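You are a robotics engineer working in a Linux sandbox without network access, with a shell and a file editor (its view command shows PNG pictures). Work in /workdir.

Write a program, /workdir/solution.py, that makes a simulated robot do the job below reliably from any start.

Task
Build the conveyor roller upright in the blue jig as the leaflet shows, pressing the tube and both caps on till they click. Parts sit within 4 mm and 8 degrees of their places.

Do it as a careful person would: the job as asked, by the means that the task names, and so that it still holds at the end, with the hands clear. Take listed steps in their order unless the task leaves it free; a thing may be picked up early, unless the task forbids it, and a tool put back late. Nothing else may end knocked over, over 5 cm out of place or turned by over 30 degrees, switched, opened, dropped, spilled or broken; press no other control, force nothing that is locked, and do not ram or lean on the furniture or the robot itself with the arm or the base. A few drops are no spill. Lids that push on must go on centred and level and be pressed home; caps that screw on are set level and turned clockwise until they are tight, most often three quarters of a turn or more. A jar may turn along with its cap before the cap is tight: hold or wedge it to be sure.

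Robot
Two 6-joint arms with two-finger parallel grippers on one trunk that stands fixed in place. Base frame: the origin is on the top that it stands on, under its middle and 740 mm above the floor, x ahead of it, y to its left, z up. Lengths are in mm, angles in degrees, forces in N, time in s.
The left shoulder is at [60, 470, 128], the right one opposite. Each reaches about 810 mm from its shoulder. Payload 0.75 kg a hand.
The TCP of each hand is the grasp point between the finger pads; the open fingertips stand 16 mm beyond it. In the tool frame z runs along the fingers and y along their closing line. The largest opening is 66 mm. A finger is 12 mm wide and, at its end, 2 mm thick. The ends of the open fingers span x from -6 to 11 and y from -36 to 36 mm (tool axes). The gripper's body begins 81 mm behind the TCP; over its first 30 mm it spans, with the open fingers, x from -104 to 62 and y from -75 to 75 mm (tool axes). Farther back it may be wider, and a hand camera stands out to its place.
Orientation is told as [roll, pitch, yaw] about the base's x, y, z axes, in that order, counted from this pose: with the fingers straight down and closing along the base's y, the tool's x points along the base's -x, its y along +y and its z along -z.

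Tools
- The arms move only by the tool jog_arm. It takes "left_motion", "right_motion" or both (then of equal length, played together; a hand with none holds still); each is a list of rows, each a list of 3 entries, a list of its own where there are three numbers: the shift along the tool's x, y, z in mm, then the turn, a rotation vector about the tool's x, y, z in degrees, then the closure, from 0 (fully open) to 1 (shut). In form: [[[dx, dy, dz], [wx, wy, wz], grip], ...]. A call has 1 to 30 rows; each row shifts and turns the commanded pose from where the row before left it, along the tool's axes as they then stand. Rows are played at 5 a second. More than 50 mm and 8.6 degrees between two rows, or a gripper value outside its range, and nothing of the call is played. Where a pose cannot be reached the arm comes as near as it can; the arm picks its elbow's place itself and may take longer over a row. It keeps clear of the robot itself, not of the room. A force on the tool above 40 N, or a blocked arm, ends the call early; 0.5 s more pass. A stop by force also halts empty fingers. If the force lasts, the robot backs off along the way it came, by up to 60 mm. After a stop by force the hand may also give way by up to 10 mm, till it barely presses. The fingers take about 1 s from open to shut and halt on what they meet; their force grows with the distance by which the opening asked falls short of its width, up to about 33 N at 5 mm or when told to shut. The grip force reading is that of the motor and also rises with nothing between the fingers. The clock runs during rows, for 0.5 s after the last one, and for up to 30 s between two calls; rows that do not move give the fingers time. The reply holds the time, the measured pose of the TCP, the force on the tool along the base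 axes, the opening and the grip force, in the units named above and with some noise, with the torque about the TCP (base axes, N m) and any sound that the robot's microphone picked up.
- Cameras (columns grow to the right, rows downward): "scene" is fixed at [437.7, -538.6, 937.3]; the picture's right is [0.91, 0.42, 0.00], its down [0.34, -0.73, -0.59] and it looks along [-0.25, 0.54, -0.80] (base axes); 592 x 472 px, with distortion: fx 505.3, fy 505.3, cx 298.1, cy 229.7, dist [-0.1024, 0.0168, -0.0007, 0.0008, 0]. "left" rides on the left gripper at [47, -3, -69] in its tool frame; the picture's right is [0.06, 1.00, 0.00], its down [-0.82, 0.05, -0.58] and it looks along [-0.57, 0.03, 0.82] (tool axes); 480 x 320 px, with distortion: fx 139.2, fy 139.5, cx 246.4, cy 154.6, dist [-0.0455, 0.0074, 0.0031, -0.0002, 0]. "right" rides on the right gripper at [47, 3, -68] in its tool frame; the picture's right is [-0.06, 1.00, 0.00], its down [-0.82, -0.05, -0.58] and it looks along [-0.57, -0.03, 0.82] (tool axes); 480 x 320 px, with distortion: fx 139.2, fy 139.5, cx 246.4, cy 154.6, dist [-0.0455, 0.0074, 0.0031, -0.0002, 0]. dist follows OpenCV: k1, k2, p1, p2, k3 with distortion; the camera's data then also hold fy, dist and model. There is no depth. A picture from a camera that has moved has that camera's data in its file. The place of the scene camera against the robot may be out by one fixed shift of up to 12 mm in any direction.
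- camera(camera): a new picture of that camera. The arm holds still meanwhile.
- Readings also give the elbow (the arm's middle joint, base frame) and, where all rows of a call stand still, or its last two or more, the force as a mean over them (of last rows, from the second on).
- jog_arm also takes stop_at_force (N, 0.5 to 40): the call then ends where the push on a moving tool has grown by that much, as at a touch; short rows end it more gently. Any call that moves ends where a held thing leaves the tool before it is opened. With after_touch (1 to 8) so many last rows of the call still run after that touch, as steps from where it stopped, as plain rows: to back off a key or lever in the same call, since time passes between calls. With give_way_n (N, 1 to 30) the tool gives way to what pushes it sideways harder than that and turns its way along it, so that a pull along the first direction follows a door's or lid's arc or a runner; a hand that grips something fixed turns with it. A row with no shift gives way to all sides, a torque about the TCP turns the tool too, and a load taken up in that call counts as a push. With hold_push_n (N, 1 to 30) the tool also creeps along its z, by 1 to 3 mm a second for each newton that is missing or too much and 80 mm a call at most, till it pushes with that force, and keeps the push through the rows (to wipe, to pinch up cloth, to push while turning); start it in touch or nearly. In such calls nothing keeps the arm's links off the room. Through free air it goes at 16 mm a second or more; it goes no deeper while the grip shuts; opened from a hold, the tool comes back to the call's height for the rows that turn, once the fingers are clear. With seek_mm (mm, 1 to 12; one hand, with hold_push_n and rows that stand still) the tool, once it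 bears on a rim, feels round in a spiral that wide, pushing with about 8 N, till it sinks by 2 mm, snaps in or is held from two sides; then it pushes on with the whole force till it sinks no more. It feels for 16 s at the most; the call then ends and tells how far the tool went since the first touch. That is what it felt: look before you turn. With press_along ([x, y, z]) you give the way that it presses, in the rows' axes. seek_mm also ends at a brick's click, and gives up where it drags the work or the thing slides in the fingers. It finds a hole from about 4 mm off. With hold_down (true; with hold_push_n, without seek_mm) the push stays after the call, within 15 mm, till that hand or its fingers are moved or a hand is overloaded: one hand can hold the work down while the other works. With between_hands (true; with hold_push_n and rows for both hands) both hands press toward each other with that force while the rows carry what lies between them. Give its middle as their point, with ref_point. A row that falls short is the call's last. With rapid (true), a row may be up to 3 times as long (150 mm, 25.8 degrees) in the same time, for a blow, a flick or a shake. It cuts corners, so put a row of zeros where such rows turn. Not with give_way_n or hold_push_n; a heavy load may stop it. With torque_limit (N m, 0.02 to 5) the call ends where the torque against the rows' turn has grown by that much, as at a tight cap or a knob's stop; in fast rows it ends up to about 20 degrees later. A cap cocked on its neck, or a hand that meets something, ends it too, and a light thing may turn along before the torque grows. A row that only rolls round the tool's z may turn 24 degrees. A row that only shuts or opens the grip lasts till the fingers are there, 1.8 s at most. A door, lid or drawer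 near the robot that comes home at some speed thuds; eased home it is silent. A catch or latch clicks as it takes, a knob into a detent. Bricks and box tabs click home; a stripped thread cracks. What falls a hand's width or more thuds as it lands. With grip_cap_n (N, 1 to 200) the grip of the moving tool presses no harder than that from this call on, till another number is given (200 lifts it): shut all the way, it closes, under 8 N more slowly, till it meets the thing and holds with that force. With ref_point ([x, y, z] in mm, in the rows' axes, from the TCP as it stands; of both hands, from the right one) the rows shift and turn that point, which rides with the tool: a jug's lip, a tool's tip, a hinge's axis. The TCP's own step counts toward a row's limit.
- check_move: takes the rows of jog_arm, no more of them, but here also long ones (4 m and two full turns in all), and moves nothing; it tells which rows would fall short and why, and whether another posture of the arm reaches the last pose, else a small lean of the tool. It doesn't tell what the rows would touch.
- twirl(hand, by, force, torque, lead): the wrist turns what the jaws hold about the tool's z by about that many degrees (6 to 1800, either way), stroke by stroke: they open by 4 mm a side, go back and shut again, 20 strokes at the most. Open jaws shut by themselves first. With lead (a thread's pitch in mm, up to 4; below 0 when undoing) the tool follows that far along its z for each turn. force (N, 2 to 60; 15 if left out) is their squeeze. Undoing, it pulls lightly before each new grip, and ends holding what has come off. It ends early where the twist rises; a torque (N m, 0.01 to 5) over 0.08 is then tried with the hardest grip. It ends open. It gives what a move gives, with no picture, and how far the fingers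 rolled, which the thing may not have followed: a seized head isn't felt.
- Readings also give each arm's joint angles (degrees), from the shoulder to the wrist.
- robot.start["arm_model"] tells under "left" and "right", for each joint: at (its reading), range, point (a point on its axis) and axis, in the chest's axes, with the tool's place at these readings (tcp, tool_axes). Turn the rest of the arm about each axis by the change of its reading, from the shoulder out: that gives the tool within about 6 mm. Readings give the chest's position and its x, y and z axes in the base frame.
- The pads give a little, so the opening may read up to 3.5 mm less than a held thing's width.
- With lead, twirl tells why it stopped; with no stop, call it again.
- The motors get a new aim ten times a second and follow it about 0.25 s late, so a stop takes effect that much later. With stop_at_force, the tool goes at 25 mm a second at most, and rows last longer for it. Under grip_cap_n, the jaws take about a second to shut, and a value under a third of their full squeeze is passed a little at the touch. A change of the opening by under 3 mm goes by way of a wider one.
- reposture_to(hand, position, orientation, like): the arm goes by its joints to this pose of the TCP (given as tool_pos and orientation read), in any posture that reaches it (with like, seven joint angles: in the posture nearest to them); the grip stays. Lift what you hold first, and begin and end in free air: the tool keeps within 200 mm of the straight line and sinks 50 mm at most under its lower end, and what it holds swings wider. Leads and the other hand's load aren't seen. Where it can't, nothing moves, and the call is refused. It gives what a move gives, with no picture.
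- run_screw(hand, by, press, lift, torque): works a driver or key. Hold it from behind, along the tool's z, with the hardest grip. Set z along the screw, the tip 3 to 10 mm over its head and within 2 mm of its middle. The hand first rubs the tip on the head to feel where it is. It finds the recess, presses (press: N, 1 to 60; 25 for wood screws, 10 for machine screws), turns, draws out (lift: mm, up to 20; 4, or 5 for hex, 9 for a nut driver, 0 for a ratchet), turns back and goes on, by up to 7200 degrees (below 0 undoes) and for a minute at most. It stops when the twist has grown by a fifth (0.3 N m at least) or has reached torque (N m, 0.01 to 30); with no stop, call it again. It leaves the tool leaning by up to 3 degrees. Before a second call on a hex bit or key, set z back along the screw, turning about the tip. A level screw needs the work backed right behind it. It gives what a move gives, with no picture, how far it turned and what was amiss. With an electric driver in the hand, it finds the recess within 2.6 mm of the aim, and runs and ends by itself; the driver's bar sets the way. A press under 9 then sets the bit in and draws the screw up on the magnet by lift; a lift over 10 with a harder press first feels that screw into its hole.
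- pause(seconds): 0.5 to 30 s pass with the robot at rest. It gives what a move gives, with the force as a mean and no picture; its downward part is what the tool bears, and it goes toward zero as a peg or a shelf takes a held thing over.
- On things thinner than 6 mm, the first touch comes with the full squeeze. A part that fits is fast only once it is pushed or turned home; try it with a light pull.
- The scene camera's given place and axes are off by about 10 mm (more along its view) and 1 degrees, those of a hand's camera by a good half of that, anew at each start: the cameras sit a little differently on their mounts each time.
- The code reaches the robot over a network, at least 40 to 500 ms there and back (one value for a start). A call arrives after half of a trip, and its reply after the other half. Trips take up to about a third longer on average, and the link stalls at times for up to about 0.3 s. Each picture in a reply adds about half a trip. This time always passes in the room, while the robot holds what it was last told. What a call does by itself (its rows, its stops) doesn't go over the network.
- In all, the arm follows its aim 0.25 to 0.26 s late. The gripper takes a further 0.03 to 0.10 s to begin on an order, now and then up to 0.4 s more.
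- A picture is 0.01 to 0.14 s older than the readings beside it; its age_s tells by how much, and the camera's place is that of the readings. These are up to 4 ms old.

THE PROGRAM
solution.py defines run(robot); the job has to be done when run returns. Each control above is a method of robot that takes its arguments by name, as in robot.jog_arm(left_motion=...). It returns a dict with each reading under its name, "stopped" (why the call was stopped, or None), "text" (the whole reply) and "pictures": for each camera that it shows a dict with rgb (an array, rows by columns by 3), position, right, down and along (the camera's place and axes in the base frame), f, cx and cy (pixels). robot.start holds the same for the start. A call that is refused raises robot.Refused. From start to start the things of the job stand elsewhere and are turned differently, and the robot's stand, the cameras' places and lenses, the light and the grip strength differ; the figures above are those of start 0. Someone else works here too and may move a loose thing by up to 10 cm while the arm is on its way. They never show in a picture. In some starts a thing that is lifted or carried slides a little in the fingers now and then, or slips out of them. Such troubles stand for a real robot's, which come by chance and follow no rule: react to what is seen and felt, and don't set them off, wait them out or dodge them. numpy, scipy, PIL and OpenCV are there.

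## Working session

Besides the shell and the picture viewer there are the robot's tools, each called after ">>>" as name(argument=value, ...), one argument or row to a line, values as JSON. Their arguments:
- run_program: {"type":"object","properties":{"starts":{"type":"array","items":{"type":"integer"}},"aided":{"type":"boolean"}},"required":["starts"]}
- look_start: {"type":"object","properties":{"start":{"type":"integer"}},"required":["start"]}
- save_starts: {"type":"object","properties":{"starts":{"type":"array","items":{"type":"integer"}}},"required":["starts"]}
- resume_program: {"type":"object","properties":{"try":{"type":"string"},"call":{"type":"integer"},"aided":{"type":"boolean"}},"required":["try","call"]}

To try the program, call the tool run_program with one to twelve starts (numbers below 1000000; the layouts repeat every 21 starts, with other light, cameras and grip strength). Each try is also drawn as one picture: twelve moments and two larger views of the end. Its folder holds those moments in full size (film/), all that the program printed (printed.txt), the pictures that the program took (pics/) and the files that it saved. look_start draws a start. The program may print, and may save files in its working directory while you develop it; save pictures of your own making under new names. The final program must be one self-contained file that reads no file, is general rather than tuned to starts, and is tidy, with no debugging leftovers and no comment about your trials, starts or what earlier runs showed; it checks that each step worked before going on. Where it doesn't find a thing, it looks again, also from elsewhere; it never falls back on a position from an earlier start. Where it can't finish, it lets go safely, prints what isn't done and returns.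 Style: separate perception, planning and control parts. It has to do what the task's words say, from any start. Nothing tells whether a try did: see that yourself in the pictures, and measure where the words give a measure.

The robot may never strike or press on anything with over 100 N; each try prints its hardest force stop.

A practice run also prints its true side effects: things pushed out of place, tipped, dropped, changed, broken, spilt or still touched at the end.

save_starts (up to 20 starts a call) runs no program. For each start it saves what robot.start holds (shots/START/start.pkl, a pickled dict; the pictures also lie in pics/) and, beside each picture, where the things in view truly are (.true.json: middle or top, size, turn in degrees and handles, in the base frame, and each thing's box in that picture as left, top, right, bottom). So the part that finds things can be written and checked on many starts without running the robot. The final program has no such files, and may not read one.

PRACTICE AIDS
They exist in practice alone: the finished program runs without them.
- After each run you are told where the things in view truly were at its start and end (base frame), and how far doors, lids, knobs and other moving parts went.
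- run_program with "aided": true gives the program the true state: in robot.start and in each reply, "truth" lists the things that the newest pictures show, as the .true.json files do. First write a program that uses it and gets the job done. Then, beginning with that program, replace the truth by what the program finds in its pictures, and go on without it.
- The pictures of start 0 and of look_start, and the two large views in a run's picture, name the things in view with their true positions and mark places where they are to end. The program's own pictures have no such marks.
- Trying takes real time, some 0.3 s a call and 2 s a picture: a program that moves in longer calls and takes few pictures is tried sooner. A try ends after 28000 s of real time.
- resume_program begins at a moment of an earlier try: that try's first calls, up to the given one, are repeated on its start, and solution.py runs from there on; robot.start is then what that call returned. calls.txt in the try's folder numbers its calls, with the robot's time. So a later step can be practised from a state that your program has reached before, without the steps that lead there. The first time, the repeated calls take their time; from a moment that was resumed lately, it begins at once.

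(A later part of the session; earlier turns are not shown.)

View /tmp/m1019.png

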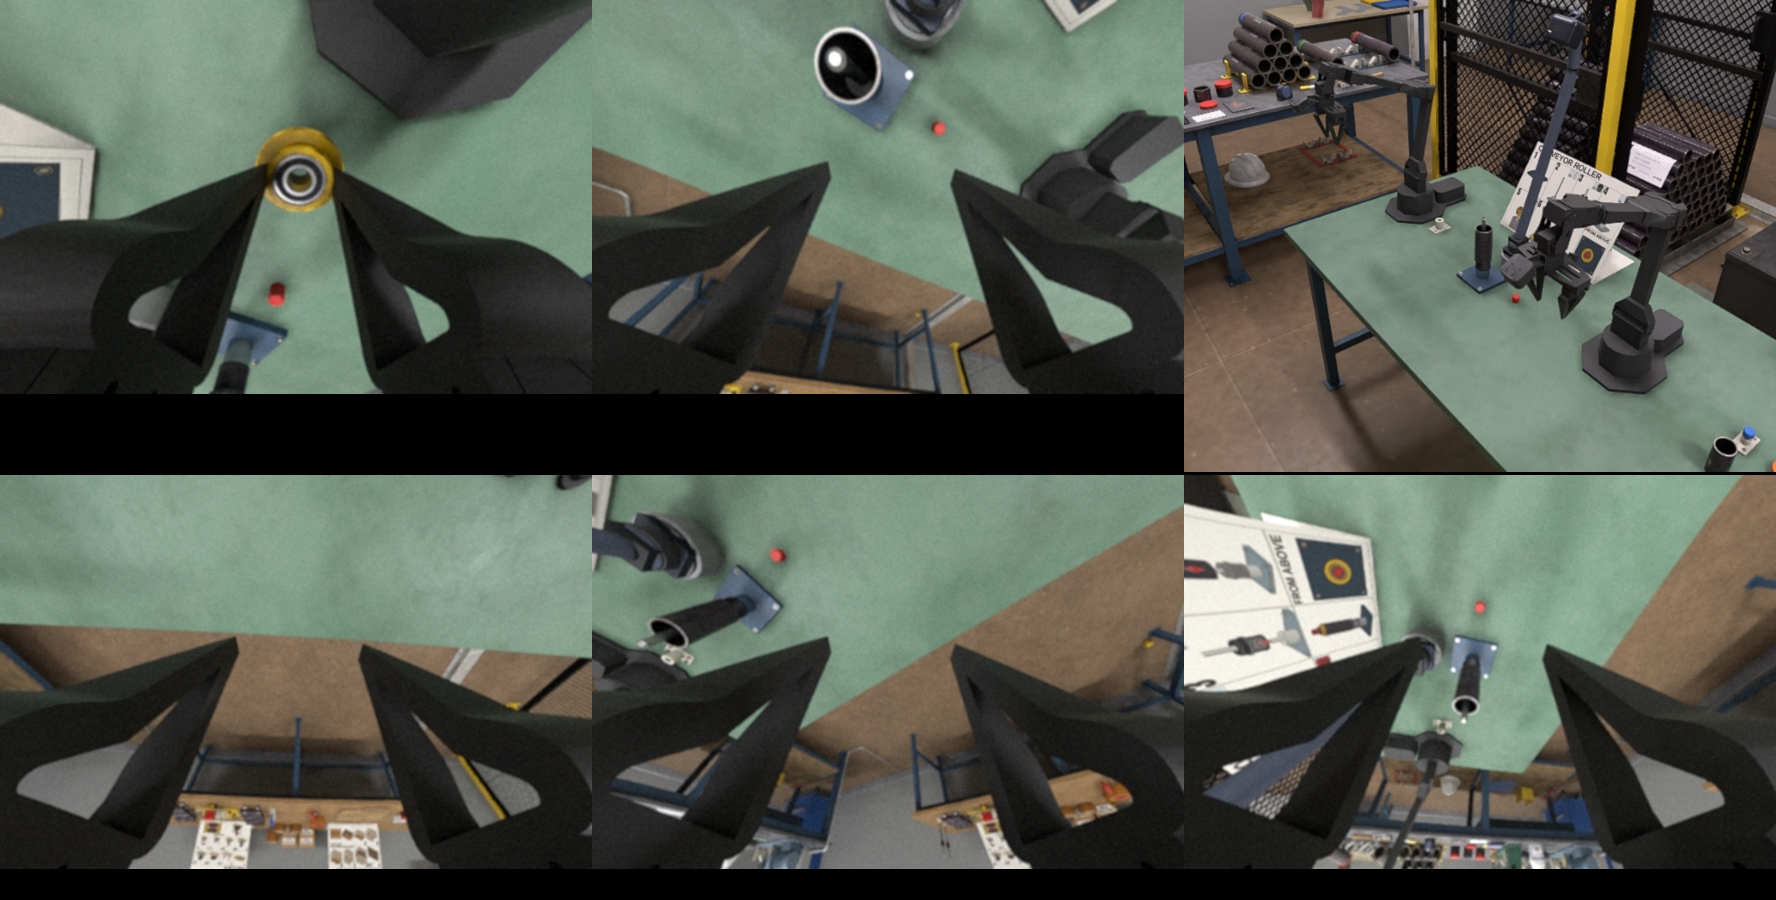

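>>> run_program(
  starts=[1024,1025,1026,1027,1028,1029,1030,1031,1032,1033,1034,1035],
)

```text
start 1024: the program ran to its end; ended at 406 s after 292 calls; force stops 0; side effects: none; picture: runs/041_start1024/film.png
truly, at the start (base frame, mm): steel spindle middle [488.0, 375.0, 104.0], turned -135.0 degrees; black drive pulley middle [341.0, 407.0, 23.0], turned -68.0 degrees; roller tube middle [108.0, 95.0, 50.0], turned 105.0 degrees; yellow bearing cap middle [76.0, -169.0, 14.0], turned -134.0 degrees; red spindle cap middle [519.0, 280.0, 10.0], turned 104.0 degrees
truly, at the end (base frame, mm): steel spindle middle [237.0, 202.0, 110.0], turned 179.0 degrees; black drive pulley middle [237.0, 202.0, 65.0], turned -114.0 degrees; roller tube middle [237.0, 202.0, 124.0], turned 134.0 degrees; yellow bearing cap middle [237.0, 202.0, 174.0], turned -105.0 degrees; red spindle cap middle [237.0, 202.0, 201.0], turned 16.0 degrees
The roller is built.

start 1025: the program ran to its end; ended at 414 s after 324 calls; force stops 0; side effects: none; picture: runs/041_start1025/film.png
truly, at the start (base frame, mm): steel spindle middle [70.0, -260.0, 104.0], turned 90.0 degrees; black drive pulley middle [212.0, -319.0, 23.0], turned -52.0 degrees; roller tube middle [122.0, 155.0, 50.0], turned 128.0 degrees; yellow bearing cap middle [315.0, 224.0, 14.0], turned -94.0 degrees; red spindle cap middle [272.0, -115.0, 10.0], turned -139.0 degrees
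truly, at the end (base frame, mm): steel spindle middle [125.0, 40.0, 110.0], turned 108.0 degrees; black drive pulley middle [125.0, 40.0, 65.0], turned 8.0 degrees; roller tube middle [125.0, 40.0, 124.0], turned 127.0 degrees; yellow bearing cap middle [125.0, 40.0, 174.0], turned -155.0 degrees; red spindle cap middle [125.0, 40.0, 201.0], turned -106.0 degrees
Trying again: the camera doesn't show what was expected.
The roller is built.

start 1026: the program ran to its end; ended at 478 s after 283 calls; force stops 0; side effects: none; picture: runs/041_start1026/film.png
truly, at the start (base frame, mm): steel spindle middle [488.0, 375.0, 104.0], turned -135.0 degrees; black drive pulley middle [372.0, 173.0, 23.0], turned -167.0 degrees; roller tube middle [154.0, -65.0, 50.0], turned 21.0 degrees; yellow bearing cap middle [86.0, 127.0, 14.0], turned 71.0 degrees; red spindle cap middle [139.0, 74.0, 10.0], turned 139.0 degrees
truly, at the end (base frame, mm): steel spindle middle [237.0, 201.0, 110.0], turned -178.0 degrees; black drive pulley middle [237.0, 201.0, 65.0], turned 178.0 degrees; roller tube middle [237.0, 201.0, 124.0], turned 46.0 degrees; yellow bearing cap middle [237.0, 201.0, 174.0], turned 76.0 degrees; red spindle cap middle [237.0, 201.0, 201.0], turned 156.0 degrees
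The roller is built.

start 1027: the program ran to its end; ended at 371 s after 304 calls; force stops 0; side effects: none; picture: runs/041_start1027/film.png
truly, at the start (base frame, mm): steel spindle middle [488.0, 375.0, 104.0], turned -135.0 degrees; black drive pulley middle [110.0, 287.0, 23.0], turned -15.0 degrees; roller tube middle [164.0, 59.0, 50.0], turned 66.0 degrees; yellow bearing cap middle [204.0, -142.0, 14.0], turned 121.0 degrees; red spindle cap middle [311.0, 281.0, 10.0], turned 146.0 degrees
truly, at the end (base frame, mm): steel spindle middle [237.0, 201.0, 110.0], turned 179.0 degrees; black drive pulley middle [237.0, 201.0, 65.0], turned -3.0 degrees; roller tube middle [237.0, 201.0, 124.0], turned 82.0 degrees; yellow bearing cap middle [237.0, 201.0, 174.0], turned 135.0 degrees; red spindle cap middle [237.0, 201.0, 201.0], turned 54.0 degrees
Trying again: the camera doesn't show what was expected.
The roller is built.

start 1028: the program ran to its end; ended at 433 s after 333 calls; force stops 0; side effects: none; picture: runs/041_start1028/film.png
truly, at the start (base frame, mm): steel spindle middle [488.0, 375.0, 104.0], turned -135.0 degrees; black drive pulley middle [179.0, 107.0, 23.0], turned -109.0 degrees; roller tube middle [88.0, 68.0, 50.0], turned -135.0 degrees; yellow bearing cap middle [274.0, 4.0, 14.0], turned -30.0 degrees; red spindle cap middle [549.0, 277.0, 10.0], turned 33.0 degrees
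truly, at the end (base frame, mm): steel spindle middle [237.0, 202.0, 110.0], turned 179.0 degrees; black drive pulley middle [237.0, 201.0, 65.0], turned -51.0 degrees; roller tube middle [237.0, 201.0, 124.0], turned -105.0 degrees; yellow bearing cap middle [237.0, 201.0, 174.0], turned -1.0 degrees; red spindle cap middle [237.0, 202.0, 201.0], turned 20.0 degrees
Trying again: the camera doesn't show what was expected.
Trying again: the red cap isn't where it was.
The roller is built.

start 1029: the program ran to its end; ended at 394 s after 304 calls; force stops 0; side effects: none; picture: runs/041_start1029/film.png
truly, at the start (base frame, mm): steel spindle middle [20.0, -260.0, 104.0], turned 90.0 degrees; black drive pulley middle [198.0, -257.0, 23.0], turned 83.0 degrees; roller tube middle [184.0, -149.0, 50.0], turned 144.0 degrees; yellow bearing cap middle [143.0, 116.0, 14.0], turned 69.0 degrees; red spindle cap middle [94.0, -254.0, 10.0], turned 130.0 degrees
truly, at the end (base frame, mm): steel spindle middle [75.0, 40.0, 110.0], turned 91.0 degrees; black drive pulley middle [76.0, 40.0, 65.0], turned 142.0 degrees; roller tube middle [76.0, 40.0, 124.0], turned 129.0 degrees; yellow bearing cap middle [76.0, 40.0, 174.0], turned 103.0 degrees; red spindle cap middle [75.0, 40.0, 201.0], turned -141.0 degrees
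The roller is built.

start 1030: the program ran to its end; ended at 561 s after 374 calls; force stops 0; side effects: none; picture: runs/041_start1030/film.png
truly, at the start (base frame, mm): steel spindle middle [488.0, 375.0, 104.0], turned -135.0 degrees; black drive pulley middle [244.0, 333.0, 23.0], turned -147.0 degrees; roller tube middle [89.0, 80.0, 50.0], turned -128.0 degrees; yellow bearing cap middle [182.0, -23.0, 14.0], turned 94.0 degrees; red spindle cap middle [404.0, 279.0, 10.0], turned -70.0 degrees
truly, at the end (base frame, mm): steel spindle middle [237.0, 202.0, 110.0], turned 179.0 degrees; black drive pulley middle [236.0, 202.0, 65.0], turned -160.0 degrees; roller tube middle [236.0, 202.0, 124.0], turned -33.0 degrees; yellow bearing cap middle [236.0, 202.0, 174.0], turned 75.0 degrees; red spindle cap middle [237.0, 202.0, 201.0], turned -99.0 degrees
Trying again: the tube left the fingers.
Trying again: the camera doesn't show what was expected.
Trying again: the yellow cap isn't where it was.
The roller is built.

start 1031: the program ran to its end; ended at 411 s after 305 calls; force stops 0; side effects: none; picture: runs/041_start1031/film.png
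truly, at the start (base frame, mm): steel spindle middle [488.0, 375.0, 104.0], turned -135.0 degrees; black drive pulley middle [185.0, 75.0, 23.0], turned -127.0 degrees; roller tube middle [150.0, -49.0, 50.0], turned 97.0 degrees; yellow bearing cap middle [69.0, 237.0, 14.0], turned -40.0 degrees; red spindle cap middle [137.0, 185.0, 10.0], turned 6.0 degrees; leaflet middle [441.0, 64.0, 133.0], turned -148.0 degrees
truly, at the end (base frame, mm): steel spindle middle [237.0, 202.0, 110.0], turned 179.0 degrees; black drive pulley middle [237.0, 201.0, 65.0], turned -102.0 degrees; roller tube middle [237.0, 201.0, 124.0], turned 97.0 degrees; yellow bearing cap middle [237.0, 201.0, 174.0], turned -12.0 degrees; red spindle cap middle [237.0, 202.0, 201.0], turned 97.0 degrees
Trying again: the camera doesn't show what was expected.
The roller is built.

start 1032: the program ran to its end; ended at 447 s after 291 calls; force stops 0; side effects: none; picture: runs/041_start1032/film.png
truly, at the start (base frame, mm): steel spindle middle [304.0, -276.0, 104.0], turned 135.0 degrees; black drive pulley middle [155.0, -160.0, 23.0], turned -156.0 degrees; roller tube middle [37.0, -134.0, 50.0], turned -92.0 degrees; yellow bearing cap middle [232.0, 77.0, 14.0], turned -42.0 degrees; red spindle cap middle [402.0, -149.0, 10.0], turned -14.0 degrees
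truly, at the end (base frame, mm): steel spindle middle [130.0, -25.0, 110.0], turned 162.0 degrees; black drive pulley middle [130.0, -25.0, 65.0], turned 177.0 degrees; roller tube middle [130.0, -25.0, 124.0], turned -109.0 degrees; yellow bearing cap middle [130.0, -25.0, 174.0], turned -42.0 degrees; red spindle cap middle [130.0, -25.0, 201.0], turned 26.0 degrees
Trying again: the camera doesn't show what was expected.
The roller is built.

start 1033: the program ran to its end; ended at 422 s after 286 calls; force stops 0; side effects: none; picture: runs/041_start1033/film.png
truly, at the start (base frame, mm): steel spindle middle [488.0, 375.0, 104.0], turned -135.0 degrees; black drive pulley middle [404.0, 356.0, 23.0], turned -106.0 degrees; roller tube middle [317.0, 281.0, 50.0], turned -1.0 degrees; yellow bearing cap middle [150.0, -88.0, 14.0], turned 149.0 degrees; red spindle cap middle [164.0, 116.0, 10.0], turned 71.0 degrees
truly, at the end (base frame, mm): steel spindle middle [236.0, 202.0, 110.0], turned 180.0 degrees; black drive pulley middle [236.0, 202.0, 65.0], turned -148.0 degrees; roller tube middle [236.0, 202.0, 124.0], turned -30.0 degrees; yellow bearing cap middle [236.0, 202.0, 174.0], turned 149.0 degrees; red spindle cap middle [236.0, 202.0, 201.0], turned 133.0 degrees
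The roller is built.

start 1034: the program ran to its end; ended at 378 s after 286 calls; force stops 0; side effects: none; picture: runs/041_start1034/film.png
truly, at the start (base frame, mm): steel spindle middle [488.0, 375.0, 104.0], turned -135.0 degrees; black drive pulley middle [561.0, 285.0, 23.0], turned 26.0 degrees; roller tube middle [142.0, 50.0, 50.0], turned 138.0 degrees; yellow bearing cap middle [34.0, -152.0, 14.0], turned 59.0 degrees; red spindle cap middle [210.0, 329.0, 10.0], turned -132.0 degrees
truly, at the end (base frame, mm): steel spindle middle [237.0, 202.0, 110.0], turned 180.0 degrees; black drive pulley middle [237.0, 202.0, 65.0], turned -20.0 degrees; roller tube middle [237.0, 202.0, 124.0], turned 153.0 degrees; yellow bearing cap middle [237.0, 202.0, 174.0], turned 89.0 degrees; red spindle cap middle [237.0, 202.0, 201.0], turned -179.0 degrees
The roller is built.

start 1035: the program ran to its end; ended at 381 s after 287 calls; force stops 0; side effects: none; picture: runs/041_start1035/film.png
truly, at the start (base frame, mm): steel spindle middle [488.0, 375.0, 104.0], turned -135.0 degrees; black drive pulley middle [250.0, 319.0, 23.0], turned -23.0 degrees; roller tube middle [106.0, 121.0, 50.0], turned -108.0 degrees; yellow bearing cap middle [50.0, -103.0, 14.0], turned -10.0 degrees; red spindle cap middle [367.0, 216.0, 10.0], turned 69.0 degrees
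truly, at the end (base frame, mm): steel spindle middle [237.0, 202.0, 110.0], turned 179.0 degrees; black drive pulley middle [237.0, 202.0, 65.0], turned -35.0 degrees; roller tube middle [237.0, 202.0, 124.0], turned -77.0 degrees; yellow bearing cap middle [237.0, 202.0, 174.0], turned -56.0 degrees; red spindle cap middle [237.0, 202.0, 201.0], turned 41.0 degrees
The roller is built.
```

```bash
cd /workdir; cmp solution.py runs/041_start1035/solution.py && cmp solution.py runs/040_start1012/solution.py && cmp solution.py dev/clean_040.py && echo "identical to the tested file"; python -m pyflakes solution.py 2>&1 | head; grep -n -i "trial\|earlier run\|start [0-9]\|debug\|pickle\|imwrite\|\.save(" solution.py; echo "slips:"; grep -c "left the fingers" runs/04[01]_start*/printed.txt | grep -v ":0"; echo "looked again:"; grep -l "camera doesn't\|isn't where" runs/04[01]_start*/printed.txt | wc -l; grep -l "^The roller is built.$" runs/04[01]_start*/printed.txt | wc -l
```

```text
identical to the tested file
python3.13: No module named pyflakes
slips:
runs/040_start1015/printed.txt:2
runs/040_start1017/printed.txt:1
runs/040_start1019/printed.txt:1
runs/041_start1030/printed.txt:1
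looked again:
12
23
```

View /workdir/runs/041_start1030/film.png

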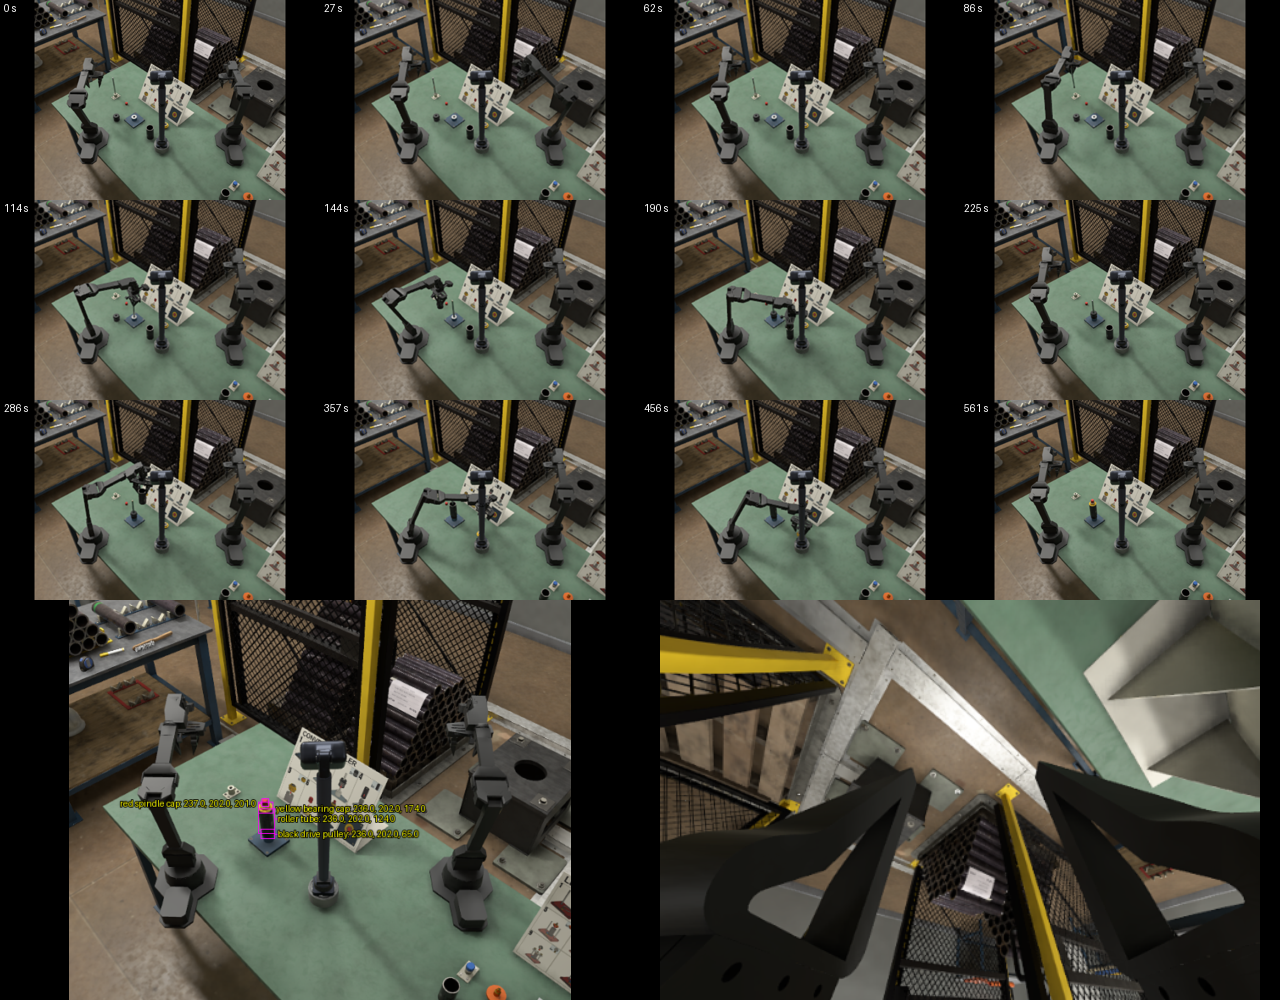

